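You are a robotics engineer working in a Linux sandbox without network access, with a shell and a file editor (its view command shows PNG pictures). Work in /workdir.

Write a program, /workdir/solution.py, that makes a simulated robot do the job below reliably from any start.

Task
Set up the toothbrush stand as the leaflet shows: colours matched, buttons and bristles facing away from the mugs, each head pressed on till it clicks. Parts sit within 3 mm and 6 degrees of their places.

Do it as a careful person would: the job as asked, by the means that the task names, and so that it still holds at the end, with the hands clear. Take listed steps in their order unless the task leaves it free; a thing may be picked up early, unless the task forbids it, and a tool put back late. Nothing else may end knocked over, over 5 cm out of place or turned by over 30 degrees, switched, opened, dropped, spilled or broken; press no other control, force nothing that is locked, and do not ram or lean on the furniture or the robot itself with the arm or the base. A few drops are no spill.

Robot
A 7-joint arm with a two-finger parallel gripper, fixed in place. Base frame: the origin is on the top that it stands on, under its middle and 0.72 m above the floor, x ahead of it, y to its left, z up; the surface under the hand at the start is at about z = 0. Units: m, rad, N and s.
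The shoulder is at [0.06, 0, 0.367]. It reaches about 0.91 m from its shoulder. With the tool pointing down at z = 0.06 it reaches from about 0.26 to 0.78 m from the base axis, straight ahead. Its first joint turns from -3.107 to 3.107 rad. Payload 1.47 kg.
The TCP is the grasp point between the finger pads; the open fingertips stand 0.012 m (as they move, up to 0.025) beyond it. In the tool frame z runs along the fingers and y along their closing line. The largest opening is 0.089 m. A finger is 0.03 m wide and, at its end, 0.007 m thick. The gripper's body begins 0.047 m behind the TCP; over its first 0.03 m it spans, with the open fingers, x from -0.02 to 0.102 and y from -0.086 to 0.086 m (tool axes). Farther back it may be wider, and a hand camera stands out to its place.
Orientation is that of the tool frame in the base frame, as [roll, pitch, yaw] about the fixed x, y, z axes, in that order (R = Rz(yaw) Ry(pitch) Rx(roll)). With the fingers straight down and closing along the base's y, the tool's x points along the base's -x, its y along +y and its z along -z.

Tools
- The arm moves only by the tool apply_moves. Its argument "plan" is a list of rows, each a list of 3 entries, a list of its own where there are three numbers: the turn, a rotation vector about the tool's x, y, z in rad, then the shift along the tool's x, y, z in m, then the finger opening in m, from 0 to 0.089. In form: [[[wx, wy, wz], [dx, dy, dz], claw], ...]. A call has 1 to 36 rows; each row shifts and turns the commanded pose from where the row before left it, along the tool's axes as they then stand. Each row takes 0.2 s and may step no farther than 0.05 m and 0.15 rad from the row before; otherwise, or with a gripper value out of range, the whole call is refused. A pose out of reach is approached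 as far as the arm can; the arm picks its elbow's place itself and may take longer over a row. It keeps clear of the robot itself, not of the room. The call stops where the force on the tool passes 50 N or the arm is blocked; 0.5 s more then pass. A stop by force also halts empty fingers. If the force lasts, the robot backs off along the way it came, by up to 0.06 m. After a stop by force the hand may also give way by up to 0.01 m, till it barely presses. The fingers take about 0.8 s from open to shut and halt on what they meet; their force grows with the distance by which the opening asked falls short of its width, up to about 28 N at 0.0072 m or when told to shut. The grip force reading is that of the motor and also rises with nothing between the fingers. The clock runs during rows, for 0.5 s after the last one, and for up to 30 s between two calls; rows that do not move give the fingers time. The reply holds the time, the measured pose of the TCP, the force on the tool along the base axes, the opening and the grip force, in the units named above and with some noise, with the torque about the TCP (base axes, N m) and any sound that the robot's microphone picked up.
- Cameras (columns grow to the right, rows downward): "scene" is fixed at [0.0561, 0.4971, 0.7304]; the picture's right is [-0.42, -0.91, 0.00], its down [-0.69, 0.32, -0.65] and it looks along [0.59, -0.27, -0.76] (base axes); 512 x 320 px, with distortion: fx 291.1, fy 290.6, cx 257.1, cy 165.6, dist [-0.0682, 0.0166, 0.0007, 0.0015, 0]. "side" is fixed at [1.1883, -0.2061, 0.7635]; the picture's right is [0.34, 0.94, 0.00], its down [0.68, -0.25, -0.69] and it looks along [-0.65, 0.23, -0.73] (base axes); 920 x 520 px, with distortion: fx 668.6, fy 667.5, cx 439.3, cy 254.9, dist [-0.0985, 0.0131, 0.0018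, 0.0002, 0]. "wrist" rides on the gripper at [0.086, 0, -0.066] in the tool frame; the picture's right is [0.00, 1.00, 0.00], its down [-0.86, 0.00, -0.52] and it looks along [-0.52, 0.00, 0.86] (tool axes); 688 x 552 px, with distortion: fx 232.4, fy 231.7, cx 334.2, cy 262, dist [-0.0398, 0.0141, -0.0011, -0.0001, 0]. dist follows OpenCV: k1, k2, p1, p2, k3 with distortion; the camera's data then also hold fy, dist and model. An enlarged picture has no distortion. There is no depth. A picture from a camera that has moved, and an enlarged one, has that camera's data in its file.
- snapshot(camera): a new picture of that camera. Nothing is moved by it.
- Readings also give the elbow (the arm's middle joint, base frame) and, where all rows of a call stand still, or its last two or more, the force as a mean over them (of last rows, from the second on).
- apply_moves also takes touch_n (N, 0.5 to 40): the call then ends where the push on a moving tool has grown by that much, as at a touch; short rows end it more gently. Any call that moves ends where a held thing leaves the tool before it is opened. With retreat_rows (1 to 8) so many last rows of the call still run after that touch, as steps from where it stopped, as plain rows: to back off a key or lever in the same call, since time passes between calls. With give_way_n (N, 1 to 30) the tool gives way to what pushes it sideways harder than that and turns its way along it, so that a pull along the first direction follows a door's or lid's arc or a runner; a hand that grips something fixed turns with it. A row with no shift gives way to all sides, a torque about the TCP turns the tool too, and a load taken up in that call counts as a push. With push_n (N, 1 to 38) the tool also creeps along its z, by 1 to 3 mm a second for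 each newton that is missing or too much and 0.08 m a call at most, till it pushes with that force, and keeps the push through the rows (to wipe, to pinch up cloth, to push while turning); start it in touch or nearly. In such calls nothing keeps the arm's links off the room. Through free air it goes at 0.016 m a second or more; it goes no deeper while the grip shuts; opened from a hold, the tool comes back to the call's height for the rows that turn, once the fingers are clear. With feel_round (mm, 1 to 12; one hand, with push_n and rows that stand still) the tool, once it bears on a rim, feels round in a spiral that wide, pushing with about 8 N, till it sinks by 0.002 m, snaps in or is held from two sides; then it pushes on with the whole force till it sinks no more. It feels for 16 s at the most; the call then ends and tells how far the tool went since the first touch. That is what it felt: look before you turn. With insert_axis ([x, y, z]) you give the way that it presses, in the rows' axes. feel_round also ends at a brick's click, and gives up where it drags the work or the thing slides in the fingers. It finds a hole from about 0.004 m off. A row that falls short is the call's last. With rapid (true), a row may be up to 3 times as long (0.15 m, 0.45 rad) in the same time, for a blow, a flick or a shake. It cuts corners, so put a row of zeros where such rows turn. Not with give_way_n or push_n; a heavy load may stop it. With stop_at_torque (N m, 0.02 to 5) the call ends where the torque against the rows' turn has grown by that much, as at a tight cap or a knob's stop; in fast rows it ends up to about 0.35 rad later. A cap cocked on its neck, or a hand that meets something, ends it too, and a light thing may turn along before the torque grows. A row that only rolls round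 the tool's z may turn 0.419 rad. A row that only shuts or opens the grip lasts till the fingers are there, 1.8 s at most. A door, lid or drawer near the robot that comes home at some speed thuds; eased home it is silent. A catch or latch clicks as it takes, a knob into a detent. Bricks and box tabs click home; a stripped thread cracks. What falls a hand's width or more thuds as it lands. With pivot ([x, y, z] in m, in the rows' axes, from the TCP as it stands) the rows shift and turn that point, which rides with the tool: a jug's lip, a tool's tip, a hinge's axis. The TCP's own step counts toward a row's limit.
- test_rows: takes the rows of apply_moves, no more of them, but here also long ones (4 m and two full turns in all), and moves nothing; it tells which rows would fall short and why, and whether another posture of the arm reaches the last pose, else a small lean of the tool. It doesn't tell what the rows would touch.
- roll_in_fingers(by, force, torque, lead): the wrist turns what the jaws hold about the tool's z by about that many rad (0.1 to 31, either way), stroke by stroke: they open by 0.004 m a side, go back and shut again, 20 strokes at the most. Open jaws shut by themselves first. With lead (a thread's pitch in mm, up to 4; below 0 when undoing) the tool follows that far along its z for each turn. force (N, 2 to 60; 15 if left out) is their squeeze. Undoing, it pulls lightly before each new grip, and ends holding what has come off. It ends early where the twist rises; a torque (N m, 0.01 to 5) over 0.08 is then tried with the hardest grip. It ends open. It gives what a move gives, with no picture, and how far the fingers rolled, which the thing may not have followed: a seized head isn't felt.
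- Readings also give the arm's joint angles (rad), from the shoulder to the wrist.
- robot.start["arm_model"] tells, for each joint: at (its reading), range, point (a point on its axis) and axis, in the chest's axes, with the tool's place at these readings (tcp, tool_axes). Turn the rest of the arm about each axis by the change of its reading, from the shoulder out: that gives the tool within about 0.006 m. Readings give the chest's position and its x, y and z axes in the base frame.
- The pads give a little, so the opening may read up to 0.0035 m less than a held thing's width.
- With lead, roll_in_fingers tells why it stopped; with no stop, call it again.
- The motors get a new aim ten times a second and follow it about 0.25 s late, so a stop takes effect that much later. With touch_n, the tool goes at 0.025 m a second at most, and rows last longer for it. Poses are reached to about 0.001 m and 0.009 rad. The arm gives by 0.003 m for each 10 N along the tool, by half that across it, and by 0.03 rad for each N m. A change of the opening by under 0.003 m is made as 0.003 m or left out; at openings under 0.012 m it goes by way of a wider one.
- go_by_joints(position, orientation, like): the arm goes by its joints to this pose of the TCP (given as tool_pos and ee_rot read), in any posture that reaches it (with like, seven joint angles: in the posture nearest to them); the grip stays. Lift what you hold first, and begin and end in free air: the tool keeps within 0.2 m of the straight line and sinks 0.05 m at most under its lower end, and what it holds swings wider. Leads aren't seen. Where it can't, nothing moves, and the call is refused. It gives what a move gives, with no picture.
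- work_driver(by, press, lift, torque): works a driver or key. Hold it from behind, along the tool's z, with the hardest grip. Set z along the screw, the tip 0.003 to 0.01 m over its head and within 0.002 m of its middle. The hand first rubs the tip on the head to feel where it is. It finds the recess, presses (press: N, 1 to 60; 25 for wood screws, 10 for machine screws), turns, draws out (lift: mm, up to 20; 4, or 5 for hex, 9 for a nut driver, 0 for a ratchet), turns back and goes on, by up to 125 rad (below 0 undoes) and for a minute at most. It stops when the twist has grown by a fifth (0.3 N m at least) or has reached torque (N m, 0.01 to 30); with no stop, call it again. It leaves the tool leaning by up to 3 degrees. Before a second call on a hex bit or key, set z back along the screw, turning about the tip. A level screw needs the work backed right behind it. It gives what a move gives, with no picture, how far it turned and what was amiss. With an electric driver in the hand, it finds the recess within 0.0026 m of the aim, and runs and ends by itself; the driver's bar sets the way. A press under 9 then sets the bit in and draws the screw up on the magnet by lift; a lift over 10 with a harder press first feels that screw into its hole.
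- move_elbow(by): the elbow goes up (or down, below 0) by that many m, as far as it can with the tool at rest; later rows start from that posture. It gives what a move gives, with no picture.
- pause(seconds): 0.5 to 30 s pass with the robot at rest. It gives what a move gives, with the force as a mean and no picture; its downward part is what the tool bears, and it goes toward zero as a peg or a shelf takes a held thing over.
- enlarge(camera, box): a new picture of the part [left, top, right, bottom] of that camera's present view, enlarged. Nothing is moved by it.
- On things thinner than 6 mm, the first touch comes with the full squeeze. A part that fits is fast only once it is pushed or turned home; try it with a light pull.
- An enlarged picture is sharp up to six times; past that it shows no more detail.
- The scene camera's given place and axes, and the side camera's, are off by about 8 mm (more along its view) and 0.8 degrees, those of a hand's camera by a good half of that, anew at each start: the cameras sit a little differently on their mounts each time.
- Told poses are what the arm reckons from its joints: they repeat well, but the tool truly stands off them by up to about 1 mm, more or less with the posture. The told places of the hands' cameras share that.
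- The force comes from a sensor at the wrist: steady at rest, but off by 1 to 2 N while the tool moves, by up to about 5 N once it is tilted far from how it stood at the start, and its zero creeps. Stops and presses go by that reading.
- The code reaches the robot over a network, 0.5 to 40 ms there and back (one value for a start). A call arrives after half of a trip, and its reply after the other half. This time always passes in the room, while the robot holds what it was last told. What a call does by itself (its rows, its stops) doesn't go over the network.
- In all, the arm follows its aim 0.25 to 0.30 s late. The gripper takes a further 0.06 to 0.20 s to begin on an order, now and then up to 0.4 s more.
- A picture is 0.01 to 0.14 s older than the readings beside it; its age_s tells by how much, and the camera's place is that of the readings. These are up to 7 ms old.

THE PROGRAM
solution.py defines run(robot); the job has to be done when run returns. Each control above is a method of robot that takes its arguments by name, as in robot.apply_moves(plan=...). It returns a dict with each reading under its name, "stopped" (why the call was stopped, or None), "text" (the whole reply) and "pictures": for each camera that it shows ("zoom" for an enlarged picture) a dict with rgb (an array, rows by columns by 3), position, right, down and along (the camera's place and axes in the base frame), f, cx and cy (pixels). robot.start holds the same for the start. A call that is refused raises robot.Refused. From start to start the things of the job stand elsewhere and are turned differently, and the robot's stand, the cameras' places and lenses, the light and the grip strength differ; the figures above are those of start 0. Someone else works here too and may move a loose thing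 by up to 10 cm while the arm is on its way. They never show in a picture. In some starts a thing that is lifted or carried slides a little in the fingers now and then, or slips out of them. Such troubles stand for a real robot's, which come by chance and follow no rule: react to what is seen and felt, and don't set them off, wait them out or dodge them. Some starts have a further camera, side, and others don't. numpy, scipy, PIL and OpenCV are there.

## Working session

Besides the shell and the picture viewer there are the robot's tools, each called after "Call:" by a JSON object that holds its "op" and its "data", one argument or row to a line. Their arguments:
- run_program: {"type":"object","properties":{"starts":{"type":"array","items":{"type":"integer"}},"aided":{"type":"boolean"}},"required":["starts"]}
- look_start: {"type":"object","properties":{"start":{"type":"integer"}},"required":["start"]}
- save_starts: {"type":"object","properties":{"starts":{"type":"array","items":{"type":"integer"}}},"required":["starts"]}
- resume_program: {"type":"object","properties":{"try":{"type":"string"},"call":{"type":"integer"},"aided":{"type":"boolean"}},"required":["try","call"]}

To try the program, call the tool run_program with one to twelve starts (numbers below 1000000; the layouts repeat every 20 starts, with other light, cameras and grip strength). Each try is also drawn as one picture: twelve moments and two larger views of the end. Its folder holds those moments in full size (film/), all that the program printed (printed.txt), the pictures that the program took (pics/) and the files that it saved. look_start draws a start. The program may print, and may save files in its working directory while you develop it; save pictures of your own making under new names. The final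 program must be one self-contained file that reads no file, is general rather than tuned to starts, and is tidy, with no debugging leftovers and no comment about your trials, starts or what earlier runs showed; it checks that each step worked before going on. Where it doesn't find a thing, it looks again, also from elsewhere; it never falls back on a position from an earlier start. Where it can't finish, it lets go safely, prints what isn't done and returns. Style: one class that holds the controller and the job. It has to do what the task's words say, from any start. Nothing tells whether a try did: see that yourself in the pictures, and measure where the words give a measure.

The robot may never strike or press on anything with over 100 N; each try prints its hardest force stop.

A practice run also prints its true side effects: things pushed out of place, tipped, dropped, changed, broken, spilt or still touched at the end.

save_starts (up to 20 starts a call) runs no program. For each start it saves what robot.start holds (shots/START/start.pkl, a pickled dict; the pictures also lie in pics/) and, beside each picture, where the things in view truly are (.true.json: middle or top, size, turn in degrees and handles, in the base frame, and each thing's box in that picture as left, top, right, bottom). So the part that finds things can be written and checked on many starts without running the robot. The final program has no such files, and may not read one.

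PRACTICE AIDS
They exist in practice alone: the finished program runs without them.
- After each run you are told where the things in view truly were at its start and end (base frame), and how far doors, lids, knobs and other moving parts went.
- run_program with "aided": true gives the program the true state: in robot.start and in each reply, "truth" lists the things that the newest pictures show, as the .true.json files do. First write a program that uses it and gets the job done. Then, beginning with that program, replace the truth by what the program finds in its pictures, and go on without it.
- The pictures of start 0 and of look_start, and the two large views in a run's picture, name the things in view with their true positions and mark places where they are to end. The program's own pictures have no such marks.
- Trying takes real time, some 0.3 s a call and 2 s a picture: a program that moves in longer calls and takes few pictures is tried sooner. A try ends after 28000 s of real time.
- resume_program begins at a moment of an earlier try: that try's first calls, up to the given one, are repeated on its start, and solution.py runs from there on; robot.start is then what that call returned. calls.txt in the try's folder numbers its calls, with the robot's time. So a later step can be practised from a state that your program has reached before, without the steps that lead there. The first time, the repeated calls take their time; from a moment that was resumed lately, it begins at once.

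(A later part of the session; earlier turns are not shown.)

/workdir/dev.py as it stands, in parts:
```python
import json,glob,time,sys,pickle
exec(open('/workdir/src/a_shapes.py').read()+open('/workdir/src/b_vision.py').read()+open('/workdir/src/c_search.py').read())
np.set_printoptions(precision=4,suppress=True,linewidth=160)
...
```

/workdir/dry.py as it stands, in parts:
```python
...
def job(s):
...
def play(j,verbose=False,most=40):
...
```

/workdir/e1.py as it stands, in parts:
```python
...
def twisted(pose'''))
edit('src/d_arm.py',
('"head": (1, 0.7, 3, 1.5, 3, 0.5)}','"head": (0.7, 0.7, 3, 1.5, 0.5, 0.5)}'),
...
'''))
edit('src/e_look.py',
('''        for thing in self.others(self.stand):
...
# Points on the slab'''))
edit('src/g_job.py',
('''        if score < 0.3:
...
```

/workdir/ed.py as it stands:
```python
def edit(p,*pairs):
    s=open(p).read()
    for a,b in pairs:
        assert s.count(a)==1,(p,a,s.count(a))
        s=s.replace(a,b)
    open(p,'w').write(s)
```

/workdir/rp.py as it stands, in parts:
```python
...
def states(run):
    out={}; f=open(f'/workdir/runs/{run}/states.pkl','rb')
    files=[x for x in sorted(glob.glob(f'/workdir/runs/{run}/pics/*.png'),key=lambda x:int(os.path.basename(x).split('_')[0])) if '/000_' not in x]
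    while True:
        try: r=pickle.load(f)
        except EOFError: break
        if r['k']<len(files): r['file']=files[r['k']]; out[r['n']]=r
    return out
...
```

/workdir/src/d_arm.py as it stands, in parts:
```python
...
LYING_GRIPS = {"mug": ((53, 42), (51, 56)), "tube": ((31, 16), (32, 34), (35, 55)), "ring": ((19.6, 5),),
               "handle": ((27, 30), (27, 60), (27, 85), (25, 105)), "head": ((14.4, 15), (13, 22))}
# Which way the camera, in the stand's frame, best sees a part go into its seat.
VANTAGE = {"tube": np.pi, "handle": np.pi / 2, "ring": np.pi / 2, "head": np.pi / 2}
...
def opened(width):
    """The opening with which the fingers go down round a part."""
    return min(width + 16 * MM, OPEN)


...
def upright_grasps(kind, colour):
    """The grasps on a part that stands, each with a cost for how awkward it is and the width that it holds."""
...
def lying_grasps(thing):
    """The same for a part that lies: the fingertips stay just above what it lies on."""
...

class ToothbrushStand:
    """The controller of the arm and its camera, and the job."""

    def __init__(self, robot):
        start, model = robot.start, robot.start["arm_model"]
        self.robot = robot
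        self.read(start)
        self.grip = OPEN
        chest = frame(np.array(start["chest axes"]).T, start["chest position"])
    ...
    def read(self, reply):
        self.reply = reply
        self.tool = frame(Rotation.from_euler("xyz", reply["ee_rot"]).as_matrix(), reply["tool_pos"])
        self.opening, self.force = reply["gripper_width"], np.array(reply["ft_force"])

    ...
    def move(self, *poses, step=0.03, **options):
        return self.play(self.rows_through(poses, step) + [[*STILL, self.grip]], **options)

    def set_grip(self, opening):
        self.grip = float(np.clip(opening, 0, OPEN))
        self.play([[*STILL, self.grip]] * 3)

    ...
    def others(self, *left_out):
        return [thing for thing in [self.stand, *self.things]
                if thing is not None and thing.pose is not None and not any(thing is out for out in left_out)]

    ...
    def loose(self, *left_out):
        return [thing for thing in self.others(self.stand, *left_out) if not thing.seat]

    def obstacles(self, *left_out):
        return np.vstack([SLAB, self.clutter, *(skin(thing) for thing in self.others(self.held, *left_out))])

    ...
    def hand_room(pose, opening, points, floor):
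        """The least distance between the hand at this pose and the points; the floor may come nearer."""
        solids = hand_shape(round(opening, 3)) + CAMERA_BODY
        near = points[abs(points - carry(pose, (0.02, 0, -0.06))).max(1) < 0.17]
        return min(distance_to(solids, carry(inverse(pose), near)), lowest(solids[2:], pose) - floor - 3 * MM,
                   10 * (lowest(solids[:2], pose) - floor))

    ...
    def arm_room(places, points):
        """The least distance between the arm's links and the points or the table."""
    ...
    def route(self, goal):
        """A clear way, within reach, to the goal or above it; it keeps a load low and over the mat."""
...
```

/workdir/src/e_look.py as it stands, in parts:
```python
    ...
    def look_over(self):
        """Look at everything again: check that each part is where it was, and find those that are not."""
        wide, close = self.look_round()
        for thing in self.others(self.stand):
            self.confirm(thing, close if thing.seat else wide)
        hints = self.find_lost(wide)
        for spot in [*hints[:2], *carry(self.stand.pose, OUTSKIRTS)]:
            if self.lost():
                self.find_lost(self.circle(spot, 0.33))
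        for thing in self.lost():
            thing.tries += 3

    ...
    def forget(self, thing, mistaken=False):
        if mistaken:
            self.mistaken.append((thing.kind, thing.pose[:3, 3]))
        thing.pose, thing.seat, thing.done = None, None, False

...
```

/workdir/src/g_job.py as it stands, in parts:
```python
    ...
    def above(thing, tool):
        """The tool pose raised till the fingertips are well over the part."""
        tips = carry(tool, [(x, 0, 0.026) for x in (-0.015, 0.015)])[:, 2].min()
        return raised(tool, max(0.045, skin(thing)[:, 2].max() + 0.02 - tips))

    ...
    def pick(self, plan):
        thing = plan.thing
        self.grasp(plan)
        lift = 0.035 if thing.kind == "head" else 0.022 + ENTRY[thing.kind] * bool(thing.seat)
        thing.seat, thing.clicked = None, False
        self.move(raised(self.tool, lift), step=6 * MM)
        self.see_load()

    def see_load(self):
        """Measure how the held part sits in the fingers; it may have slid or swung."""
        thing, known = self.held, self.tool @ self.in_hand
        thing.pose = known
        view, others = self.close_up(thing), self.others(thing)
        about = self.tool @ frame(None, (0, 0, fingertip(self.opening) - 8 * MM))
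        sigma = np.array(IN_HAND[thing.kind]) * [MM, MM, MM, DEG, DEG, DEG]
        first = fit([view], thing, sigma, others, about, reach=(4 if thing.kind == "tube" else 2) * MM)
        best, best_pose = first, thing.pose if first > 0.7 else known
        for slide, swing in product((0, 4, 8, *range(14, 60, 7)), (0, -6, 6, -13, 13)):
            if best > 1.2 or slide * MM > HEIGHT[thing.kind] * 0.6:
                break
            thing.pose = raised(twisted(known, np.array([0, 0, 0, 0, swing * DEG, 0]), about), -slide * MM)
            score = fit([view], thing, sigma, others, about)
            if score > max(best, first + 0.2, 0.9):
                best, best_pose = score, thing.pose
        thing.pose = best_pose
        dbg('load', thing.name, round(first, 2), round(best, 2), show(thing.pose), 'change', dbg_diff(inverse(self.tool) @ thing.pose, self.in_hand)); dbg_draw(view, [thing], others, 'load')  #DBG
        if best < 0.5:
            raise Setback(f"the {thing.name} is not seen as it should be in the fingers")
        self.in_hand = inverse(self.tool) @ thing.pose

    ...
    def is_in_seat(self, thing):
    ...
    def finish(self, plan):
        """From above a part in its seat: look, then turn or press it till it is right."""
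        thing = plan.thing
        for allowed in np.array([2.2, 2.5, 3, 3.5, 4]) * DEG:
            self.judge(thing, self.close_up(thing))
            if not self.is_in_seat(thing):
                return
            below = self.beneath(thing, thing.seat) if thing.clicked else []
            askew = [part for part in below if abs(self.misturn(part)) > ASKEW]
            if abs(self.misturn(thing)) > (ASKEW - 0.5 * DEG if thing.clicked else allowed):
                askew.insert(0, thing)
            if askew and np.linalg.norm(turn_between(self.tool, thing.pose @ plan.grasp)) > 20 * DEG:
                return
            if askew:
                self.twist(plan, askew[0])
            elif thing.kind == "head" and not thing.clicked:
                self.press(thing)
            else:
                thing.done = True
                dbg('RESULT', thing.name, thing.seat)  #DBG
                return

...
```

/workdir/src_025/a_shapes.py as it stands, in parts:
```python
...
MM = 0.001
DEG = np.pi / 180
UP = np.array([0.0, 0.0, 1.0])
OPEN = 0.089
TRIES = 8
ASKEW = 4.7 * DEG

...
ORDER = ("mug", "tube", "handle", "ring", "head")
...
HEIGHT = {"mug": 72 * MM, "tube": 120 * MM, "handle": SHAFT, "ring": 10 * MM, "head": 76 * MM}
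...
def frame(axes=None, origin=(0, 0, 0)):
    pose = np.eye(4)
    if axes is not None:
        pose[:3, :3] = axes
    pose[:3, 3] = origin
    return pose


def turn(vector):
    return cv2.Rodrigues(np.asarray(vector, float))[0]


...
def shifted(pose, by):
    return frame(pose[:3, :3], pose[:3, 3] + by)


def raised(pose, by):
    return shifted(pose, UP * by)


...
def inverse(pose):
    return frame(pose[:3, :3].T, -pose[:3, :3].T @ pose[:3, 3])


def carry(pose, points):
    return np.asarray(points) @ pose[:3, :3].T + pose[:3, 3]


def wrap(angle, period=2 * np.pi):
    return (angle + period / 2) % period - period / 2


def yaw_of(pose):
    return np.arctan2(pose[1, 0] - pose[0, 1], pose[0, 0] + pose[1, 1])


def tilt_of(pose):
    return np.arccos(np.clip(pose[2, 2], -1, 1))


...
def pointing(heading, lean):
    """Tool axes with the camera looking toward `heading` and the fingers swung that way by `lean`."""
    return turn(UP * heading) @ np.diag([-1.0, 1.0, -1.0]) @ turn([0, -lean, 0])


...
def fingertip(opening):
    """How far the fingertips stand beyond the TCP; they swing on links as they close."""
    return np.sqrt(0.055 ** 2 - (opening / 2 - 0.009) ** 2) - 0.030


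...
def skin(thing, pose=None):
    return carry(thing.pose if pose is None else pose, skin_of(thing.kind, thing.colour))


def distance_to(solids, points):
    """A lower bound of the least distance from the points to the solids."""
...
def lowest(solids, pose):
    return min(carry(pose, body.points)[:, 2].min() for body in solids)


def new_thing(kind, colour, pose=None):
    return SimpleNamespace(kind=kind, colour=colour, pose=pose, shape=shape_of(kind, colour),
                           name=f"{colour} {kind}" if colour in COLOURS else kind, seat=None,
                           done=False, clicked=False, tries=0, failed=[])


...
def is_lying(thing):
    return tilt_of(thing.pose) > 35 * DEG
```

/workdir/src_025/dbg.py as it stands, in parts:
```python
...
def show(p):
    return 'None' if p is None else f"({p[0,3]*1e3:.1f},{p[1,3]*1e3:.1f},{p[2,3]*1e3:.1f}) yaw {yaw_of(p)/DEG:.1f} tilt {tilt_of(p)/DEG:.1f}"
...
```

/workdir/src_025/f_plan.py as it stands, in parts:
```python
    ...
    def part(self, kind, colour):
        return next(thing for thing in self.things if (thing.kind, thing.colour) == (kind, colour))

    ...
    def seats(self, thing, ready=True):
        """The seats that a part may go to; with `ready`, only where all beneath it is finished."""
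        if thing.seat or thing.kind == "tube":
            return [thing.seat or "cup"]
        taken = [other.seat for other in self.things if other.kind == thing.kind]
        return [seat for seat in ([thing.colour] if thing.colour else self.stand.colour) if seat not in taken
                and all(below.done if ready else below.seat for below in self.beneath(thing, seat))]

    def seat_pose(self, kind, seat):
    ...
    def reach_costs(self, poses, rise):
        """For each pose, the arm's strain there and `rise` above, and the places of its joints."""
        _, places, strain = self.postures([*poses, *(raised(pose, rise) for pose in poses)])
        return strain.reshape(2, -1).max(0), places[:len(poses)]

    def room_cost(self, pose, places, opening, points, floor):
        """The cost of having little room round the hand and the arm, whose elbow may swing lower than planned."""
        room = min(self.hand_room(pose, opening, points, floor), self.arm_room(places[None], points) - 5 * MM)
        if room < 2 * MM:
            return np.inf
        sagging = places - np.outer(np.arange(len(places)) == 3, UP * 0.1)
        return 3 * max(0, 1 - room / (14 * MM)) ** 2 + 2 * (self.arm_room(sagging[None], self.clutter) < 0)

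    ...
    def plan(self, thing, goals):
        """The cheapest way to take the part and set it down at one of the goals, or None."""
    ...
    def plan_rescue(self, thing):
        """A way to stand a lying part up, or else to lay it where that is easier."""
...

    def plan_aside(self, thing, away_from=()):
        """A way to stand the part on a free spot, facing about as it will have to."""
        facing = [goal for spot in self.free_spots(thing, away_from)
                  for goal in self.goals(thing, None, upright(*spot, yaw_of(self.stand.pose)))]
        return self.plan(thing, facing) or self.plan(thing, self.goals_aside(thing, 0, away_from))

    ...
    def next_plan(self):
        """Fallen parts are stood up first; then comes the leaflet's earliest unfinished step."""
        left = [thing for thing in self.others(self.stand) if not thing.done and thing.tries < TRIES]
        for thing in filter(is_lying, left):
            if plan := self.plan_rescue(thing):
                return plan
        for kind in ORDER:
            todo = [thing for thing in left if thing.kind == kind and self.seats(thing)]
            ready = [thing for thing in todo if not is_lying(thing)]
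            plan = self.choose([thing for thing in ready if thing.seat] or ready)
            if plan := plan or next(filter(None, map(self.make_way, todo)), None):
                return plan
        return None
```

View /workdir/v/o.png

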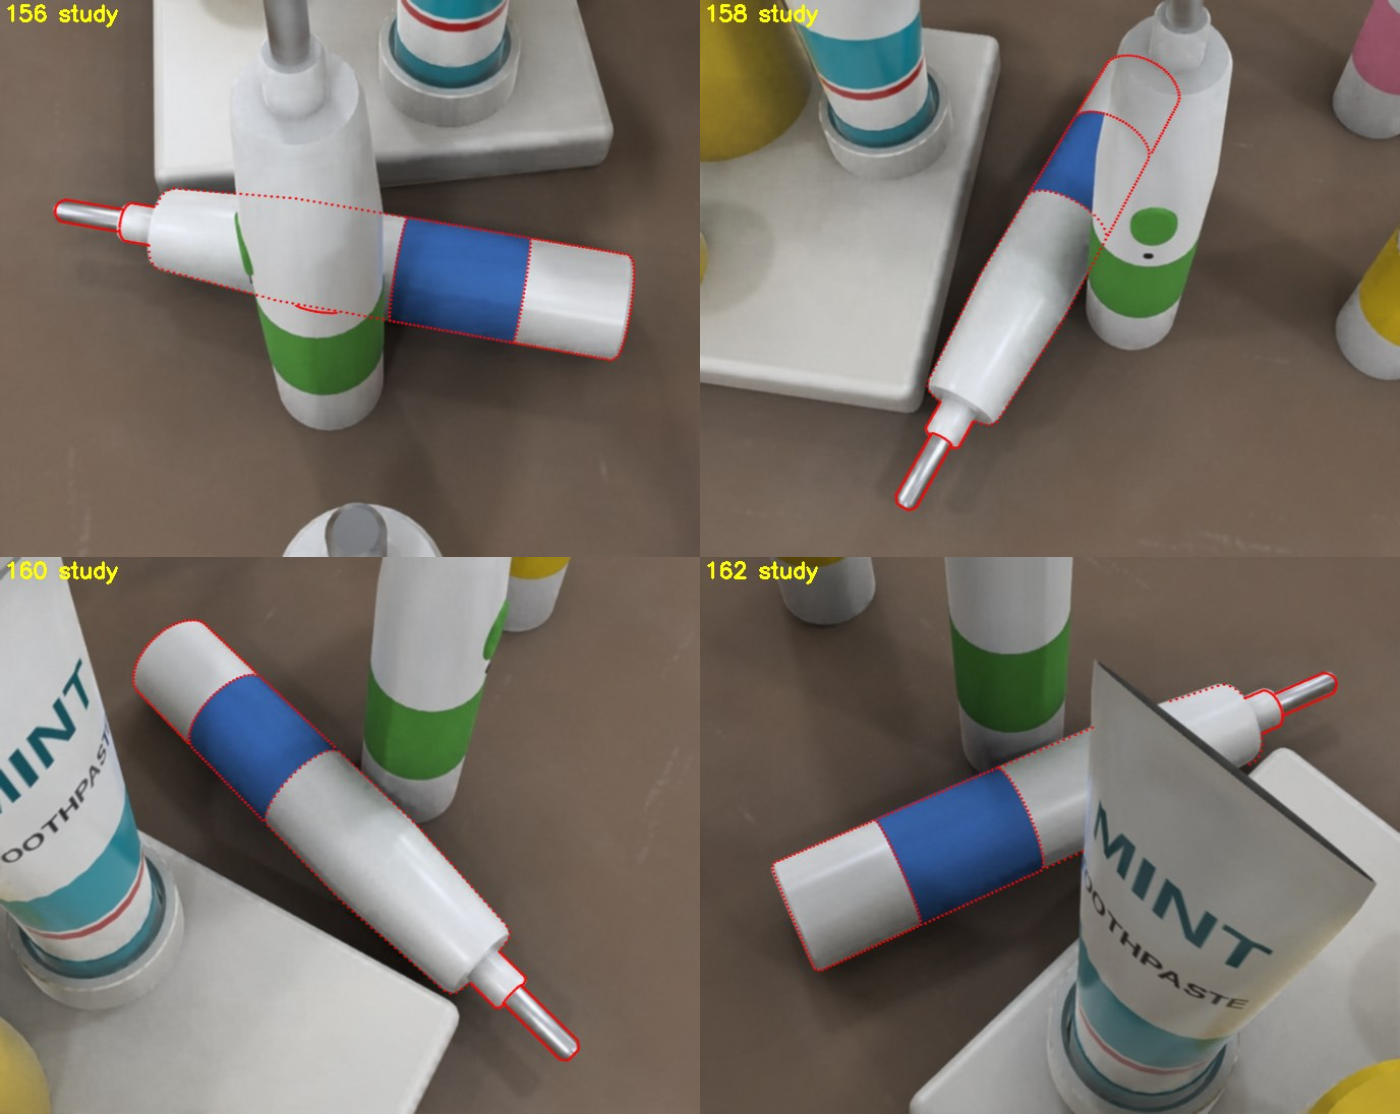

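```bash
cd /workdir && cat dry.py; cat > t38.py <<'E'
from dry import *
import re
def from_run(run,start,n):
    j=job(start%20); recs=states(run); r=recs[max(k for k in recs if k<=n)]; first=next(x for x in recs.values() if x['things'])
    order=tuple(re.findall(r'search (\w+) mug',open(f'runs/{run}/log.txt').read())[:4])
    j.stand=new_thing('stand',order,r['stand']); j.surveyed=r['stand']
    j.things=[new_thing(k,c,p) for k,c,p,s,d in r['things']]
    for t,(k,c,p,s,d) in zip(j.things,r['things']): t.seat,t.done,t.clicked=s,d,d and k=='head'
    j.clutter=next(x['clutter'] for x in recs.values() if x['clutter'] is not None and len(x['clutter']))
    return j
if __name__=='__main__':
    j=from_run('028_start616',616,275)
    t=j.part('handle','blue'); print(show(t.pose),[ (x.name,x.seat) for x in j.things if x.kind=='handle'])
    print('stand frame',carry(inverse(j.stand.pose),carry(t.pose,[(0,0,0),(0,0,0.151)]))*1e3)
    opts=lying_grasps(t); pts=j.obstacles(t)
    tube=next(x for x in j.things if x.kind=='tube')
    picks=np.array([t.pose@g for c,g,w in opts]); strain,places=j.reach_costs(picks,0.06)
    for (c,g,w),p,s,pl in zip(opts,picks,strain,places):
        o=opened(w)
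        print('h %.0f'%(carry(g,(0,0,fingertip(w)))[2]*1e3),'tilt %.0f'%(tilt_of(p@np.diag([1,-1,-1,1]))/DEG),'c %.1f s %.1f'%(c,s),'stand %.1f tube %.1f all %.1f arm %.0f'%tuple(1e3*np.array([j.hand_room(p,o,skin(j.stand),j.mat),j.hand_room(p,o,skin(tube),j.mat),j.hand_room(p,o,pts,j.mat),j.arm_room(pl[None],pts)])))
E
python t38.py | awk 'NR<4 || NR%4==0'
```

```text
from rp import *
np.set_printoptions(precision=2,suppress=True,linewidth=160)
L=pickle.load(open('layouts.pkl','rb'))
def job(s):
    r=SimpleNamespace(start=pickle.load(open(f'shots/{s}/start.pkl','rb')))
    j=ToothbrushStand(r); st,things=L[s]
    j.stand=new_thing('stand',COLOURS,st); j.surveyed=st; j.things=[new_thing(*t) for t in things]
    j.clutter=carry(st,[(x,0.21+z*0.5,z-0.026) for x in np.arange(-0.26,0.2,0.012) for z in np.arange(0,0.29,0.012)])
    j.clutter=np.vstack([j.clutter,[t.pose[:3,3]+UP*z for t in j.things if t.kind=='head' for z in (.005,.015)]])
    j.floor=j.floor_between(np.array([t.pose[:2,3] for t in j.others()]))
    j.tool=j.viewpoint(st[:3,3],0,0,0.35)
    return j
def detour(j,h):
    def follow(path):
        if path is None: raise Setback('x')
        j.tool=path[-1]
    j.follow=follow
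    try: j.travel(h); return '(detour ok)'
    except Setback: return '(DETOUR FAILS)'
def play(j,verbose=False,most=40):
    out=[]
    for _ in range(most):
        t1=time.time(); p=j.next_plan(); dt=time.time()-t1
        if not p: break
        t=p.thing; g=t.pose@p.grasp; t.tries+=1; kind=t.kind
        lean=-np.arcsin(p.grasp[2,0]); msg=f'{t.kind[:2]}{(t.colour or p.seat or "-")[0]}{"" if p.seat else " ASIDE"} c{p.cost:.1f} l{lean:.1f} h{(np.arctan2(p.grasp[1,1],p.grasp[0,1])/DEG-90)%360:.0f}'+(f' {dt:.0f}s' if dt>8 else '')
        if is_lying(t): msg+=f' L pick {-np.arcsin(g[2,0]):.1f} put {-np.arcsin((p.goal@p.grasp)[2,0]):.1f} tilt {tilt_of(p.goal)/DEG:.0f}'
        j.grip=j.opening=opened(p.width)
        h=j.above(t,g); r=j.route(h); msg+='' if r else ' !ROUTE1'+detour(j,h)
        j.held=t; j.in_hand=inverse(p.grasp); j.opening=p.width; j.grip=0; t.seat=None
        j.tool=raised(g,0.035 if kind=='head' else 0.022); h=raised(p.goal@p.grasp,ENTRY[kind]*bool(p.seat)+0.022); r=j.route(h); msg+='' if r else ' !ROUTE2'+detour(j,h)
        if r and verbose: msg+=f' top{max(x[2,3] for x in r)-h[2,3]:.2f}'
        j.held=None; t.pose=p.goal; t.done=bool(p.seat); t.seat=p.seat; j.tool=j.above(t,p.goal@p.grasp)
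        if not p.seat and kind=='ring' and tilt_of(t.pose)<0.8: t.pose=upright(*t.pose[:2,3],j.mat)
        if verbose or p.cost>1.5 or '!' in msg or not p.seat or dt>8: out.append(msg)
    left=[(t.name,t.pose[:2,3].round(2).tolist()) for t in j.things if not t.done]
    if left: out.append(f'!!LEFT {left}')
    return out
if __name__=='__main__':
  for s in map(int,sys.argv[1:]):
    j=job(s); t0=time.time(); out=play(j,len(sys.argv)==2)
    print(s,f'{time.time()-t0:.0f}s',' | '.join(out),flush=True)
(324.0,82.3,20.7) yaw 154.8 tilt 90.0 [('blue handle', None), ('pink handle', 'pink'), ('green handle', 'green'), ('yellow handle', 'yellow')]
stand frame [[240.44  89.64  -5.3 ]
 [193.6  -53.91  -5.3 ]]
h 24 tilt 57 c 1.2 s inf stand -3.8 tube -5.4 all -5.4 arm 39
h 21 tilt 34 c 0.6 s inf stand -1.7 tube -11.6 all -11.6 arm 28
h 24 tilt 11 c 0.9 s inf stand 3.5 tube -10.7 all -10.7 arm 2
h 36 tilt 11 c 1.6 s inf stand 5.8 tube 1.9 all 1.9 arm 18
h 39 tilt 34 c 2.5 s inf stand 7.5 tube 10.6 all 7.5 arm 43
h 36 tilt 57 c 4.3 s inf stand 6.2 tube 6.2 all 6.2 arm -53
h 39 tilt 34 c 2.5 s inf stand 7.5 tube 10.6 all 7.5 arm 43
h 36 tilt 11 c 1.6 s inf stand 5.8 tube 1.9 all 1.9 arm 18
h 24 tilt 11 c 0.9 s 0.1 stand 3.5 tube -10.7 all -10.7 arm 2
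h 21 tilt 34 c 0.6 s 0.0 stand -1.7 tube -11.6 all -11.6 arm 28
h 52 tilt 46 c 0.7 s inf stand -2.7 tube 4.4 all -2.7 arm 46
h 50 tilt 23 c 0.7 s inf stand 0.4 tube -5.7 all -5.7 arm 31
h 60 tilt 0 c 1.2 s inf stand 0.2 tube -12.7 all -12.7 arm 3
h 70 tilt 23 c 2.0 s inf stand -1.6 tube -10.3 all -10.3 arm 14
h 68 tilt 46 c 3.2 s inf stand -1.8 tube -1.8 all -1.8 arm 1
h 68 tilt 46 c 3.2 s inf stand 0.9 tube 0.3 all 0.3 arm 1
h 70 tilt 23 c 2.0 s inf stand -1.6 tube -10.3 all -10.3 arm 14
h 60 tilt 0 c 1.2 s inf stand 0.2 tube -12.7 all -12.7 arm 2
h 50 tilt 23 c 0.7 s 0.0 stand 0.4 tube -5.7 all -5.7 arm 31
h 52 tilt 46 c 0.7 s 0.0 stand -2.7 tube -1.8 all -5.9 arm 46
h 77 tilt 46 c 0.7 s inf stand -4.1 tube 9.2 all -4.1 arm 59
h 75 tilt 23 c 0.7 s inf stand -4.1 tube 8.2 all -4.1 arm 39
h 85 tilt 0 c 1.2 s inf stand -4.1 tube 0.2 all -4.1 arm 12
h 95 tilt 23 c 2.0 s inf stand -4.1 tube -12.1 all -12.1 arm 0
h 93 tilt 46 c 3.2 s inf stand -4.1 tube -8.3 all -8.3 arm 11
h 93 tilt 40 c 2.8 s inf stand -4.1 tube -11.6 all -11.6 arm 25
h 94 tilt 17 c 1.8 s inf stand -4.1 tube -8.8 all -8.8 arm -1
h 82 tilt 6 c 1.1 s 0.2 stand -4.1 tube 3.0 all -4.1 arm 21
h 75 tilt 29 c 0.6 s 0.0 stand -4.1 tube 10.7 all -4.1 arm 41
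h 100 tilt 63 c 1.6 s inf stand -4.9 tube 4.5 all -4.9 arm 24
h 97 tilt 40 c 0.6 s inf stand -3.2 tube 10.1 all -3.2 arm 63
h 96 tilt 17 c 0.8 s inf stand -3.0 tube 12.3 all -3.0 arm 41
h 108 tilt 6 c 1.4 s inf stand -2.7 tube 9.5 all -2.7 arm 15
h 115 tilt 29 c 2.2 s inf stand -3.2 tube -8.9 all -8.9 arm -4
h 111 tilt 57 c 4.3 s inf stand -5.8 tube -9.9 all -9.9 arm -20
h 114 tilt 34 c 2.5 s inf stand -3.2 tube -11.5 all -11.5 arm 1
h 111 tilt 11 c 1.6 s inf stand -3.2 tube -0.4 all -3.2 arm 7
h 99 tilt 11 c 0.9 s 0.0 stand -2.7 tube 12.5 all -2.7 arm 40
h 96 tilt 34 c 0.6 s 0.0 stand -2.7 tube 10.8 all -2.7 arm 56
```

```bash
cd /workdir && cat > t39.py <<'E'
# dropped parts: topple and roll till something stops them; can the planner get them up again?
from dry import *
def scene(kind,seed):
    rng=np.random.default_rng(seed); s=int(rng.integers(20)); j=job(s)
    for k in ORDER:
        group=[x for x in j.things if x.kind==k]; rng.shuffle(group)
        n=len(group) if k!=kind else int(rng.integers(len(group)))
        for x in group[:n]:
            x.seat=rng.choice(j.seats(x,ready=False)); x.seat=str(x.seat); x.pose=j.seat_pose(k,x.seat); x.done=True; x.clicked=k=='head'
        if k==kind: t=group[n]; break
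    home=t.pose[:3,3]*[1,1,0]; goal=j.seat_pose(kind,j.seats(t,ready=False)[0])[:3,3]*[1,1,0]; pts=j.obstacles(t)
    tilt={'mug':np.pi/2+0.055,'tube':np.pi/2+0.1,'head':np.pi/2+0.03,'ring':0}.get(kind,np.pi/2)
    def at(spot,yaw):
        ax=turn(UP*yaw)@turn([tilt,0,0]); rest=frame(ax,-ax@UP*HEIGHT[kind]/2)
        p=shifted(raised(rest,j.mat-lowest(t.shape,rest)),spot)
        return p
    def free(p): return distance_to(t.shape,carry(inverse(p),pts))>0 and distance_to(j.stand.shape,carry(inverse(j.stand.pose),skin(t,p)))>0
    for _ in range(500):
        spot=home+(goal-home)*rng.uniform(0,1)**2+np.r_[rng.normal(0,0.045,2),0]; yaw=rng.uniform(0,6.28)
        if free(at(spot,yaw)): break
    way=turn(UP*yaw)@[rng.choice([-1,1]),0,0]
    for _ in range(int(rng.uniform(0,0.12)/0.002)):
        if free(at(spot+way*0.002,yaw)): spot=spot+way*0.002; continue
        for d in (0.03,-0.03):
            if free(at(spot+way*0.001,yaw+d)): spot,yaw=spot+way*0.001,yaw+d; way=turn(UP*d)@way; break
    t.pose=at(spot,yaw)
    return s,j,t
def attempt(j,t):
    out=[]; nxt=j.next_plan
    j.next_plan=lambda: nxt() if not t.done and (is_lying(t) or t.kind=='ring') else None
    out=play(j,True,most=8)
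    return (t.done or (t.kind!='ring' and not is_lying(t))),[o for o in out if 'LEFT' not in o]
if __name__=='__main__':
  kind=sys.argv[1]
  for seed in (range(int(sys.argv[2]),int(sys.argv[3])) if ',' not in sys.argv[2] else map(int,sys.argv[2].strip(',').split(','))):
    s,j,t=scene(kind,seed); mid=skin(t).mean(0); ax=np.arctan2(*t.pose[1::-1,2]); t0=time.time()
    ok,out=attempt(j,t)
    print(kind,seed,'L',s,'OK' if ok else 'FAIL',(carry(inverse(j.stand.pose),mid)[:2]*1e3).round(),'ax %.0f'%(wrap(ax-yaw_of(j.stand.pose))/DEG),'r %.2f'%np.hypot(*mid[:2]),f'{time.time()-t0:.0f}s',' | '.join(out)[:150],flush=True)
E
export OMP_NUM_THREADS=1 OPENBLAS_NUM_THREADS=1
(timeout 550 python t39.py handle 0 40 > v/h1.txt 2>&1 &) ; timeout 550 python t39.py head 0 40 > v/h2.txt 2>&1; sleep 5; cut -c1-130 v/h1.txt v/h2.txt | grep -c OK; grep -h FAIL v/h1.txt v/h2.txt | cut -c1-130; wc -l v/h1.txt v/h2.txt
```

```text
26
head 3 L 16 FAIL [-208. -219.] ax -39 r 0.86 42s hey c2.3 l0.6 h165 16s top0.02 | hep c4.4 l-0.6 h60 13s top0.02
head 7 L 18 FAIL [-113. -103.] ax -166 r 0.70 62s heb c2.6 l0.6 h150 22s top0.02
head 19 L 11 FAIL [-109.  -32.] ax 1 r 0.59 51s heg c0.1 l-0.0 h60 19s top0.02 | hey c0.2 l-0.1 h60 17s top0.02
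   5 v/h1.txt
  24 v/h2.txt
  29 total
```

```bash
cd /workdir && cut -c1-220 v/h1.txt v/h2.txt
```

```text
handle 0 L 17 OK [189. -44.] ax 37 r 0.48 14s hay ASIDE c2.9 l1.5 h270 13s L pick 0.1 put 0.1 tilt 90 top0.17 | hay ASIDE c0.7 l-1.0 h90 L pick 0.6 put -1.0 tilt 0 top0.06
handle 1 L 9 OK [253. 108.] ax -78 r 0.27 1s hap ASIDE c0.8 l-1.0 h90 L pick 0.6 put -1.0 tilt 0 top0.17
handle 2 L 16 OK [374. -37.] ax -111 r 0.42 1s hay ASIDE c0.7 l-1.0 h90 L pick 0.6 put -1.0 tilt 0 top0.04
handle 3 L 16 OK [267.  24.] ax -69 r 0.38 1s hay ASIDE c0.8 l-1.0 h90 L pick 0.6 put -1.0 tilt 0 top0.12
handle 4 L 14 OK [274. 111.] ax 120 r 0.23 37s hab c0.4 l0.2 h80 18s top0.12 | hap ASIDE c4.6 l1.2 h270 16s L pick 0.4 put 0.4 tilt 90 top0.18 | hap ASIDE c0.9 l1.1 h270 L pick -0.5 put 1.1 tilt 0 
head 0 L 17 OK [-229.  -52.] ax 86 r 0.77 5s he- ASIDE c1.5 l-0.9 h90 L pick 0.7 put -0.9 tilt 0 top0.01
head 1 L 9 OK [   7. -158.] ax -106 r 0.63 3s he- ASIDE c2.1 l-1.0 h90 L pick 0.6 put -1.0 tilt 0 top0.02
head 2 L 16 OK [-108.  -69.] ax -70 r 0.68 2s he- ASIDE c3.0 l-0.9 h90 L pick 0.7 put -0.9 tilt 0 top0.08
head 3 L 16 FAIL [-208. -219.] ax -39 r 0.86 42s hey c2.3 l0.6 h165 16s top0.02 | hep c4.4 l-0.6 h60 13s top0.02
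head 4 L 14 OK [-104.  -65.] ax -92 r 0.61 72s hey c0.1 l-0.1 h75 29s top0.02 | heb c0.3 l-0.2 h60 22s top0.02 | heg c0.7 l-0.0 h120 18s top0.02 | he- ASIDE c2.7 l-0.9 h90 L pick 0.7 put -0.9 tilt 
head 5 L 13 OK [-357. -133.] ax -141 r 0.87 17s he- ASIDE c2.5 l-1.0 h90 12s L pick -0.5 put -0.5 tilt 92 top0.02 | he- ASIDE c1.3 l-0.9 h90 L pick 0.7 put -0.9 tilt 0 top0.01
head 6 L 8 OK [-155. -122.] ax 131 r 0.68 4s he- ASIDE c1.3 l-0.9 h90 L pick 0.7 put -0.9 tilt 0 top0.04
head 7 L 18 FAIL [-113. -103.] ax -166 r 0.70 62s heb c2.6 l0.6 h150 22s top0.02
head 8 L 14 OK [-137. -166.] ax -132 r 0.70 16s he- ASIDE c0.9 l-1.3 h90 14s L pick 0.3 put 0.3 tilt 92 top0.01 | he- ASIDE c1.6 l-0.9 h90 L pick 0.7 put -0.9 tilt 0 top0.01
head 9 L 8 OK [-108. -131.] ax 79 r 0.65 20s he- ASIDE c1.8 l1.3 h270 15s L pick 0.2 put 0.2 tilt 92 top0.04 | he- ASIDE c1.2 l-0.9 h90 L pick 0.7 put -0.9 tilt 0 !ROUTE1(detour ok) top0.01
head 10 L 15 OK [-122.  -75.] ax -103 r 0.68 1s he- ASIDE c3.4 l-1.1 h90 L pick 0.5 put -1.1 tilt 0 top0.05
head 11 L 2 OK [-107.  -92.] ax -83 r 0.59 2s he- ASIDE c1.2 l-0.9 h90 L pick 0.7 put -0.9 tilt 0 top0.04
head 12 L 12 OK [-118.  -80.] ax -30 r 0.70 15s he- ASIDE c2.4 l-1.3 h90 9s L pick 0.3 put 0.3 tilt 92 top0.13 | he- ASIDE c1.4 l-0.9 h90 L pick 0.7 put -0.9 tilt 0 top0.01
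head 13 L 17 OK [-273.   53.] ax -136 r 0.76 12s he- ASIDE c1.4 l-1.5 h90 9s L pick 0.0 put 0.0 tilt 92 top0.01 | he- ASIDE c1.3 l-0.9 h90 L pick 0.7 put -0.9 tilt 0 top0.01
head 14 L 3 OK [-143.  -87.] ax 69 r 0.69 19s he- ASIDE c1.9 l1.5 h270 13s L pick 0.0 put 0.0 tilt 92 top0.04 | he- ASIDE c1.3 l-0.9 h90 L pick 0.7 put -0.9 tilt 0 !ROUTE1(detour ok) top0.04
head 15 L 18 OK [-110. -117.] ax 34 r 0.71 21s he- ASIDE c1.9 l1.5 h270 13s L pick 0.0 put 0.0 tilt 92 top0.04 | he- ASIDE c1.3 l-0.9 h90 L pick 0.7 put -0.9 tilt 0 top0.01
head 16 L 10 OK [-219.  -94.] ax 67 r 0.68 17s he- ASIDE c1.6 l1.5 h270 12s L pick -0.1 put -0.1 tilt 92 top0.03 | he- ASIDE c1.2 l-0.9 h90 L pick 0.7 put -0.9 tilt 0 !ROUTE1(detour ok) top0.01
head 17 L 14 OK [-188. -107.] ax -178 r 0.70 20s he- ASIDE c1.7 l-1.5 h90 16s L pick 0.1 put 0.1 tilt 92 top0.04 | he- ASIDE c1.6 l-0.9 h90 L pick 0.7 put -0.9 tilt 0 top0.01
head 18 L 17 OK [-217. -116.] ax 100 r 0.80 4s he- ASIDE c1.5 l-0.9 h90 L pick 0.7 put -0.9 tilt 0 top0.11
head 19 L 11 FAIL [-109.  -32.] ax 1 r 0.59 51s heg c0.1 l-0.0 h60 19s top0.02 | hey c0.2 l-0.1 h60 17s top0.02
head 20 L 17 OK [-194. -102.] ax 173 r 0.77 20s he- ASIDE c2.0 l-1.5 h90 14s L pick 0.0 put 0.0 tilt 92 top0.10 | he- ASIDE c1.8 l-1.0 h90 L pick 0.6 put -1.0 tilt 0 top0.05
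head 21 L 6 OK [-103. -101.] ax 132 r 0.63 25s he- ASIDE c2.2 l-1.2 h90 19s L pick -0.3 put -0.3 tilt 92 top0.03 | he- ASIDE c1.2 l-0.9 h90 L pick 0.7 put -0.9 tilt 0 top0.05
head 22 L 15 OK [-147. -155.] ax -53 r 0.75 4s he- ASIDE c2.4 l-0.9 h90 L pick 0.7 put -0.9 tilt 0 top0.04
head 23 L 0 OK [-151. -160.] ax -75 r 0.74 63s hey c0.1 l-0.1 h75 23s top0.02 | heg c0.1 l-0.0 h120 17s top0.02 | he- ASIDE c1.2 l1.4 h270 13s L pick -0.2 put -0.2 tilt 92 top0.03 | he- ASIDE c1.5 
```

```bash
cd /workdir && cat > t40.py <<'E'
from t39 import *
def pick_cost(j,t):
    options = lying_grasps(t) if is_lying(t) else upright_grasps(t.kind, t.colour)
    costs, grasps, widths = map(np.array, zip(*options))
    picks, points = t.pose @ grasps, j.obstacles(t)
    strain, places = j.reach_costs(picks, 0.06); costs=costs+strain; best=12
    for k in np.argsort(costs):
        if costs[k]<best: best=min(best,costs[k]+j.room_cost(picks[k],places[k],opened(widths[k]),points,j.mat))
    return best,np.isfinite(strain).any()
if __name__=='__main__':
  for kind in sys.argv[1].split(','):
    bad=0;n=int(sys.argv[2])
    for seed in range(n):
        s,j,t=scene(kind,seed); mid=skin(t).mean(0); ax=np.arctan2(*t.pose[1::-1,2])
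        for x in j.loose(t):
            if x.kind==kind or kind=='mug': x.pose=None
        c,reach=pick_cost(j,t)
        if c>=12:
            bad+=1
            print(kind,seed,'L',s,(carry(inverse(j.stand.pose),mid)[:2]*1e3).round(),'ax %.0f'%(wrap(ax-yaw_of(j.stand.pose))/DEG),'r %.2f'%np.hypot(*mid[:2]),'reach' if reach else 'OUT',flush=True)
    print('==',kind,bad,'of',n,flush=True)
E
export OMP_NUM_THREADS=1 OPENBLAS_NUM_THREADS=1
(timeout 560 python t40.py handle,tube,ring 80 > v/h1.txt 2>&1 &) ; timeout 560 python t40.py head,mug 80 > v/h2.txt 2>&1; sleep 20; cat v/h1.txt v/h2.txt
```

```text
handle 5 L 13 [231. 203.] ax 171 r 0.19 reach
handle 13 L 17 [199. 206.] ax -136 r 0.27 reach
handle 14 L 3 [220.  11.] ax 68 r 0.37 reach
handle 17 L 14 [189. 205.] ax 175 r 0.21 reach
handle 27 L 0 [145. 204.] ax 5 r 0.29 reach
handle 30 L 2 [261. 186.] ax 167 r 0.15 reach
handle 31 L 10 [224.  21.] ax 67 r 0.32 reach
handle 33 L 17 [172. 115.] ax 179 r 0.35 reach
handle 35 L 2 [268. 162.] ax -143 r 0.17 reach
handle 37 L 3 [223.  24.] ax 72 r 0.36 reach
handle 38 L 4 [207.   2.] ax -99 r 0.41 reach
handle 44 L 13 [213. 124.] ax -104 r 0.25 reach
handle 72 L 19 [ 24. -40.] ax 178 r 0.50 reach
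handle 74 L 3 [214.  71.] ax 91 r 0.32 reach
handle 75 L 13 [459. 115.] ax 132 r 0.17 reach
handle 76 L 11 [215. 126.] ax -105 r 0.27 reach
== handle 16 of 80
tube 7 L 18 [175. -55.] ax -144 r 0.44 reach
tube 17 L 14 [286. -14.] ax -3 r 0.35 reach
tube 19 L 11 [ 69. 151.] ax 51 r 0.33 reach
tube 35 L 2 [246. -16.] ax -140 r 0.35 reach
tube 40 L 11 [153. 142.] ax 150 r 0.28 reach
tube 41 L 13 [ 86. 202.] ax 0 r 0.33 reach
tube 44 L 13 [114. 120.] ax 3 r 0.34 reach
tube 75 L 13 [153. 119.] ax 176 r 0.30 reach
== tube 8 of 80
ring 0 L 17 [-99. -43.] ax -135 r 0.66 reach
ring 1 L 9 [ 53. -35.] ax -135 r 0.51 reach
ring 6 L 8 [-126.  -35.] ax -135 r 0.61 reach
head 3 L 16 [-208. -219.] ax -39 r 0.86 reach
head 32 L 17 [-63. -33.] ax 2 r 0.63 reach
head 37 L 3 [-267.  -69.] ax -78 r 0.78 reach
head 51 L 7 [-137.  -30.] ax 173 r 0.65 reach
head 63 L 9 [-299. -214.] ax -49 r 0.89 reach
head 65 L 3 [-189.   -2.] ax 160 r 0.68 reach
head 66 L 18 [-115.  -33.] ax 0 r 0.68 reach
head 78 L 14 [-133.  -53.] ax -144 r 0.62 reach
== head 8 of 80
== mug 0 of 80
```

```bash
cd /workdir && cp -r src src_028 && cat > e3.py <<'E'
from ed import edit
edit('src/a_shapes.py',('TRIES = 8\n','TRIES = 11\n'))
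edit('src/e_look.py',('thing.tries += 3','thing.tries += 4'))
edit('src/d_arm.py',
('''# Which way the camera, in the stand's''','''# How far a lying part rolls while it passes under the ends of the shut fingers.
ROLL = 20 * MM
# Which way the camera, in the stand's'''),
('''class ToothbrushStand:''','''def rolling_strokes(thing, way):
    """Tool poses with the ends of the shut fingers on a lying part, before and after they roll it along `way`."""
    found = []
    for (width, height), side, lean in product(np.array(LYING_GRIPS[thing.kind]) * MM, (0, np.pi),
                                               np.arange(-0.6, 0.61, 0.1)):
        axes = pointing(np.arctan2(way[1], way[0]) + side, lean)
        face = axes[:, 0] * np.sign(axes[:, 0] @ way) * ROLL
        tool = frame(axes, carry(thing.pose, UP * height) - axes[:, 2] * (width / 2 + fingertip(0)) - face / 2)
        found.append((4 * lean ** 2 + abs(height / HEIGHT[thing.kind] - 0.4), tool, shifted(tool, face + way * ROLL)))
    return found


class ToothbrushStand:'''))
edit('src/f_plan.py',
('''    def plan_aside(self, thing, away_from=()):''','''    def rolls_needed(self, thing, way, points):
        """After how many rolls along `way` a lying part could be gripped; inf if something is in its way."""
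        before, needed = thing.pose, np.inf
        for count in range(1, 5):
            thing.pose = shifted(before, way * ROLL * count + UP * max(0, self.mat - lowest(thing.shape, before)))
            if distance_to(thing.shape, carry(inverse(thing.pose), points)) < 2 * MM:
                break
            if self.plan(thing, [(None, thing.pose)]):
                needed = count
                break
        thing.pose = before
        return needed

    def plan_roll(self, thing):
        """For a lying part that can't be gripped: a stroke of the fingertips that rolls it toward the open."""
        points, floor, plans = self.obstacles(thing), min(self.mat, lowest(thing.shape, thing.pose)), []
        across = np.cross(UP, thing.pose[:3, 2]) / np.sin(tilt_of(thing.pose))
        for way in (across, -across):
            needed = self.rolls_needed(thing, way, points)
            for cost, *tools in rolling_strokes(thing, way) if needed < np.inf else ():
                strain, places = self.reach_costs(tools, 0.06)
                cost += 2 * needed + max(strain + [self.room_cost(tool, joints, 0, points, floor)
                                                   for tool, joints in zip(tools, places)])
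                plans.append(SimpleNamespace(thing=thing, grasp=inverse(thing.pose) @ tools[0], width=0, seat=None,
                                             goal=thing.pose, stroke=(tools[1] - tools[0])[:3, 3], cost=cost))
        return min((plan for plan in plans if plan.cost < np.inf), key=lambda plan: plan.cost, default=None)

    def plan_aside(self, thing, away_from=()):'''),
('''            if plan := self.plan_rescue(thing):
                return plan
''','''            if plan := self.plan_rescue(thing) or thing.tries < TRIES - 4 and self.plan_roll(thing):
                return plan
'''))
edit('src/g_job.py',
('''    def see_load(self):''','''    def roll(self, plan):
        """Press the shut fingertips lightly on a lying part and stroke over it; it has to be looked for after that."""
        thing, tool = plan.thing, plan.thing.pose @ plan.grasp
        self.set_grip(0)
        self.move(self.above(thing, tool))
        self.move(raised(tool, 6 * MM), step=4 * MM, touch_n=5)
        if self.move(raised(tool, -5 * MM), step=MM, touch_n=3):
            self.move(shifted(self.tool, plan.stroke), step=1.2 * MM, push_n=5)
        self.move(self.above(thing, self.tool), step=4 * MM)
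        self.forget(thing)

    def see_load(self):'''),
('''        if not self.is_in_seat(thing):
            self.pick(plan)''','''        if not plan.width:
            self.roll(plan)
            return
        if not self.is_in_seat(thing):
            self.pick(plan)'''))
E
python e3.py && cat > t41.py <<'E'
from t40 import *
from t38 import from_run
def go(j,t,tag):
    out=[]
    for _ in range(5):
        t0=time.time(); c,_=pick_cost(j,t)
        if c<12: out.append('PICK %.1f'%c); break
        p=j.plan_roll(t)
        if not p: out.append('NONE'); break
        tool=t.pose@p.grasp; j.grip=j.opening=opened(0); r=j.route(j.above(t,tool))
        out.append('roll c%.1f lean %.1f h%.0f %s %.0fs'%(p.cost,-np.arcsin(tool[2,0]),carry(p.grasp,(0,0,fingertip(0)))[2]*1e3,'' if r else '!ROUTE',time.time()-t0))
        w=p.stroke*[1,1,0]; t.pose=shifted(t.pose,w/np.linalg.norm(w)*ROLL)
    print(tag,' | '.join(out),flush=True)
if sys.argv[1]=='run':
  for n in (162,275):
    j=from_run('028_start616',616,n); t=j.part('handle','blue')
    if n==162: 
        j2=from_run('028_start616',616,166); j=j2; t=j.part('handle','blue')
    go(j,t,n)
else:
  kind=sys.argv[1]
  for seed in map(int,sys.argv[2].split(',')):
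    s,j,t=scene(kind,seed); mid=skin(t).mean(0); ax=np.arctan2(*t.pose[1::-1,2])
    for x in j.loose(t):
        if x.kind==kind or kind=='mug': x.pose=None
    go(j,t,f"{kind} {seed} {(carry(inverse(j.stand.pose),mid)[:2]*1e3).round()} ax {wrap(ax-yaw_of(j.stand.pose))/DEG:.0f} r {np.hypot(*mid[:2]):.2f}")
E
export OMP_NUM_THREADS=1 OPENBLAS_NUM_THREADS=1
(timeout 560 python t41.py handle 13,14,27,31,33,37,38,44,72,74,76,5,17 > v/h1.txt 2>&1 &) ; (python t41.py run; python t41.py head 3,32,37,51,63,65,66,78; python t41.py tube 7,17,19,35,40,44,75) > v/h2.txt 2>&1; sleep 10; cat v/h1.txt v/h2.txt
```

```text
handle 13 [199. 206.] ax -136 r 0.27 NONE
handle 14 [220.  11.] ax 68 r 0.37 roll c2.6 lean 0.3 h60  3s | PICK 1.8
handle 27 [145. 204.] ax 5 r 0.29 roll c3.9 lean -0.3 h30  3s | PICK 3.7
handle 31 [224.  21.] ax 67 r 0.32 roll c2.5 lean 0.3 h60  3s | PICK 2.2
handle 33 [172. 115.] ax 179 r 0.35 roll c5.1 lean 0.1 h30  3s | PICK 2.4
handle 37 [223.  24.] ax 72 r 0.36 roll c2.8 lean 0.3 h60  3s | PICK 2.2
handle 38 [207.   2.] ax -99 r 0.41 roll c2.4 lean 0.3 h60  3s | PICK 1.8
handle 44 [213. 124.] ax -104 r 0.25 roll c2.7 lean 0.4 h60  3s | PICK 1.8
handle 72 [ 24. -40.] ax 178 r 0.50 NONE
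handle 74 [214.  71.] ax 91 r 0.32 roll c5.7 lean 0.2 h30  3s | PICK 2.9
handle 76 [215. 126.] ax -105 r 0.27 roll c2.8 lean 0.3 h60  3s | PICK 1.1
handle 5 [231. 203.] ax 171 r 0.19 roll c4.2 lean 0.5 h30  3s | PICK 0.9
handle 17 [189. 205.] ax 175 r 0.21 roll c5.9 lean 0.4 h30  3s | NONE
162 NONE
275 roll c2.6 lean 0.3 h85  4s | PICK 1.2
head 3 [-208. -219.] ax -39 r 0.86 NONE
head 32 [-63. -33.] ax 2 r 0.63 roll c4.4 lean 0.4 h22  3s | PICK 3.7
head 37 [-267.  -69.] ax -78 r 0.78 NONE
head 51 [-137.  -30.] ax 173 r 0.65 NONE
head 63 [-299. -214.] ax -49 r 0.89 NONE
head 65 [-189.   -2.] ax 160 r 0.68 NONE
head 66 [-115.  -33.] ax 0 r 0.68 roll c4.3 lean -0.3 h15  3s | PICK 4.0
head 78 [-133.  -53.] ax -144 r 0.62 roll c3.5 lean -0.4 h22  2s | PICK 2.1
tube 7 [175. -55.] ax -144 r 0.44 roll c2.2 lean 0.2 h53  2s | PICK 1.1
tube 17 [286. -14.] ax -3 r 0.35 roll c4.8 lean 0.4 h53  4s | roll c2.4 lean 0.3 h53  3s | PICK 1.8
tube 19 [ 69. 151.] ax 51 r 0.33 NONE
tube 35 [246. -16.] ax -140 r 0.35 roll c10.1 lean 0.6 h53  4s | roll c6.4 lean 0.3 h53  4s | PICK 0.9
tube 40 [153. 142.] ax 150 r 0.28 NONE
tube 44 [114. 120.] ax 3 r 0.34 NONE
tube 75 [153. 119.] ax 176 r 0.30 NONE
```

```bash
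cd /workdir && cat > t42.py <<'E'
from t40 import *
for a in sys.argv[1:]:
    kind,seed=a.split(':'); s,j,t=scene(kind,int(seed))
    for x in j.loose(t):
        if x.kind==kind or kind=='mug': x.pose=None
    print(a,'stand frame',(carry(inverse(j.stand.pose),carry(t.pose,[(0,0,0),(0,0,HEIGHT[kind])]))[:,:2]*1e3).round().tolist(),[(x.name,(carry(inverse(j.stand.pose),x.pose[:3,3])[:2]*1e3).round().tolist()) for x in j.others(t,j.stand) if np.linalg.norm((x.pose[:3,3]-skin(t).mean(0))[:2])<0.11 and x.kind!='ring' or 0])
    points=j.obstacles(t); across=np.cross(UP,t.pose[:3,2])/np.sin(tilt_of(t.pose))
    for way in (across,-across):
        res=[]
        for cost,*tools in rolling_strokes(t,way):
            strain,places=j.reach_costs(tools,0.06)
            res.append((min(j.hand_room(x,0,points,j.mat) for x in tools)*1e3 if np.isfinite(strain).all() else -99,-np.arcsin(tools[0][2,0])))
        b=t.pose; L=[]
        for k in range(1,5):
            t.pose=shifted(b,way*ROLL*k); L.append((round(distance_to(t.shape,carry(inverse(t.pose),points))*1e3),round(pick_cost(j,t)[0],1),bool(j.plan(t,[(None,t.pose)]))))
        t.pose=b
        print('  way',(way@j.stand.pose[:3,:3]).round(1),'needed',j.rolls_needed(t,way,points),'best room',np.round(max(res),1),L)
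E
python t42.py handle:72 handle:17 head:51 head:65 head:37 head:3
```

```text
handle:72 stand frame [[86.0, -43.0], [-64.0, -36.0]] [('green mug', [35.0, 65.0])]
  way [-0. -1.  0.] needed inf best room [15.6  0.6] [(0, np.float64(2.9), False), (-10, np.float64(0.6), False), (-4, np.float64(1.1), False), (15, np.float64(1.1), False)]
  way [0. 1. 0.] needed inf best room [7.3 0.2] [(-9, 12, False), (-8, 12, False), (-9, 12, False), (-10, 12, False)]
handle:17 stand frame [[251.0, 200.0], [101.0, 212.0]] []
  way [-0.1 -1.   0. ] needed 2 best room [10.   0.4] [(17, 12, False), (35, np.float64(0.8), True), (30, np.float64(1.2), True), (10, np.float64(3.4), False)]
  way [0.1 1.  0. ] needed inf best room [10.3  0.5] [(-10, 12, False), (8, 12, False), (25, 12, False), (43, 12, False)]
head:51 stand frame [[-99.0, -35.0], [-174.0, -26.0]] [('blue mug', [-105.0, 65.0]), ('blue handle', [-105.0, 0.0]), ('pink handle', [-35.0, 0.0])]
  way [-0.1 -1.   0. ] needed 1 best room [-0.1  0.4] [(20, np.float64(3.7), True), (31, np.float64(1.6), True), (14, np.float64(1.2), False), (2, np.float64(0.9), False)]
  way [0.1 1.  0. ] needed inf best room [-3.9  0.6] [(-1, 12, False), (-2, 12, False), (-2, 12, False), (-2, 12, False)]
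head:65 stand frame [[-152.0, -15.0], [-224.0, 11.0]] [('blue mug', [-105.0, 65.0]), ('blue handle', [-105.0, -0.0]), ('head', [-105.0, -0.0])]
  way [-0.3 -0.9  0. ] needed 2 best room [ 5.2 -0.2] [(12, np.float64(2.2), False), (27, np.float64(1.5), True), (38, np.float64(2.9), True), (26, np.float64(3.2), True)]
  way [0.3 0.9 0. ] needed inf best room [-1.4  0.3] [(-1, 12, False), (-3, 12, False), (-3, 12, False), (-2, 12, False)]
head:37 stand frame [[-274.0, -31.0], [-259.0, -105.0]] []
  way [1.  0.2 0. ] needed 2 best room [27.8 -0.2] [(17, 12, False), (16, np.float64(2.0), True), (19, np.float64(2.0), True), (29, np.float64(1.1), True)]
  way [-1.  -0.2  0. ] needed inf best room [25.  -0.3] [(4, 12, False), (14, 12, False), (32, 12, False), (52, 12, False)]
head:3 stand frame [[-238.0, -195.0], [-179.0, -243.0]] []Traceback (most recent call last):
  File "/workdir/t42.py", line 15, in <module>
    t.pose=shifted(b,way*ROLL*k); L.append((round(distance_to(t.shape,carry(inverse(t.pose),points))*1e3),round(pick_cost(j,t)[0],1),bool(j.plan(t,[(None,t.pose)]))))
                                            ~~~~~^^^^^^^^^^^^^^^^^^^^^^^^^^^^^^^^^^^^^^^^^^^^^^^^^^^^^^^^
OverflowError: cannot convert float infinity to integer
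```

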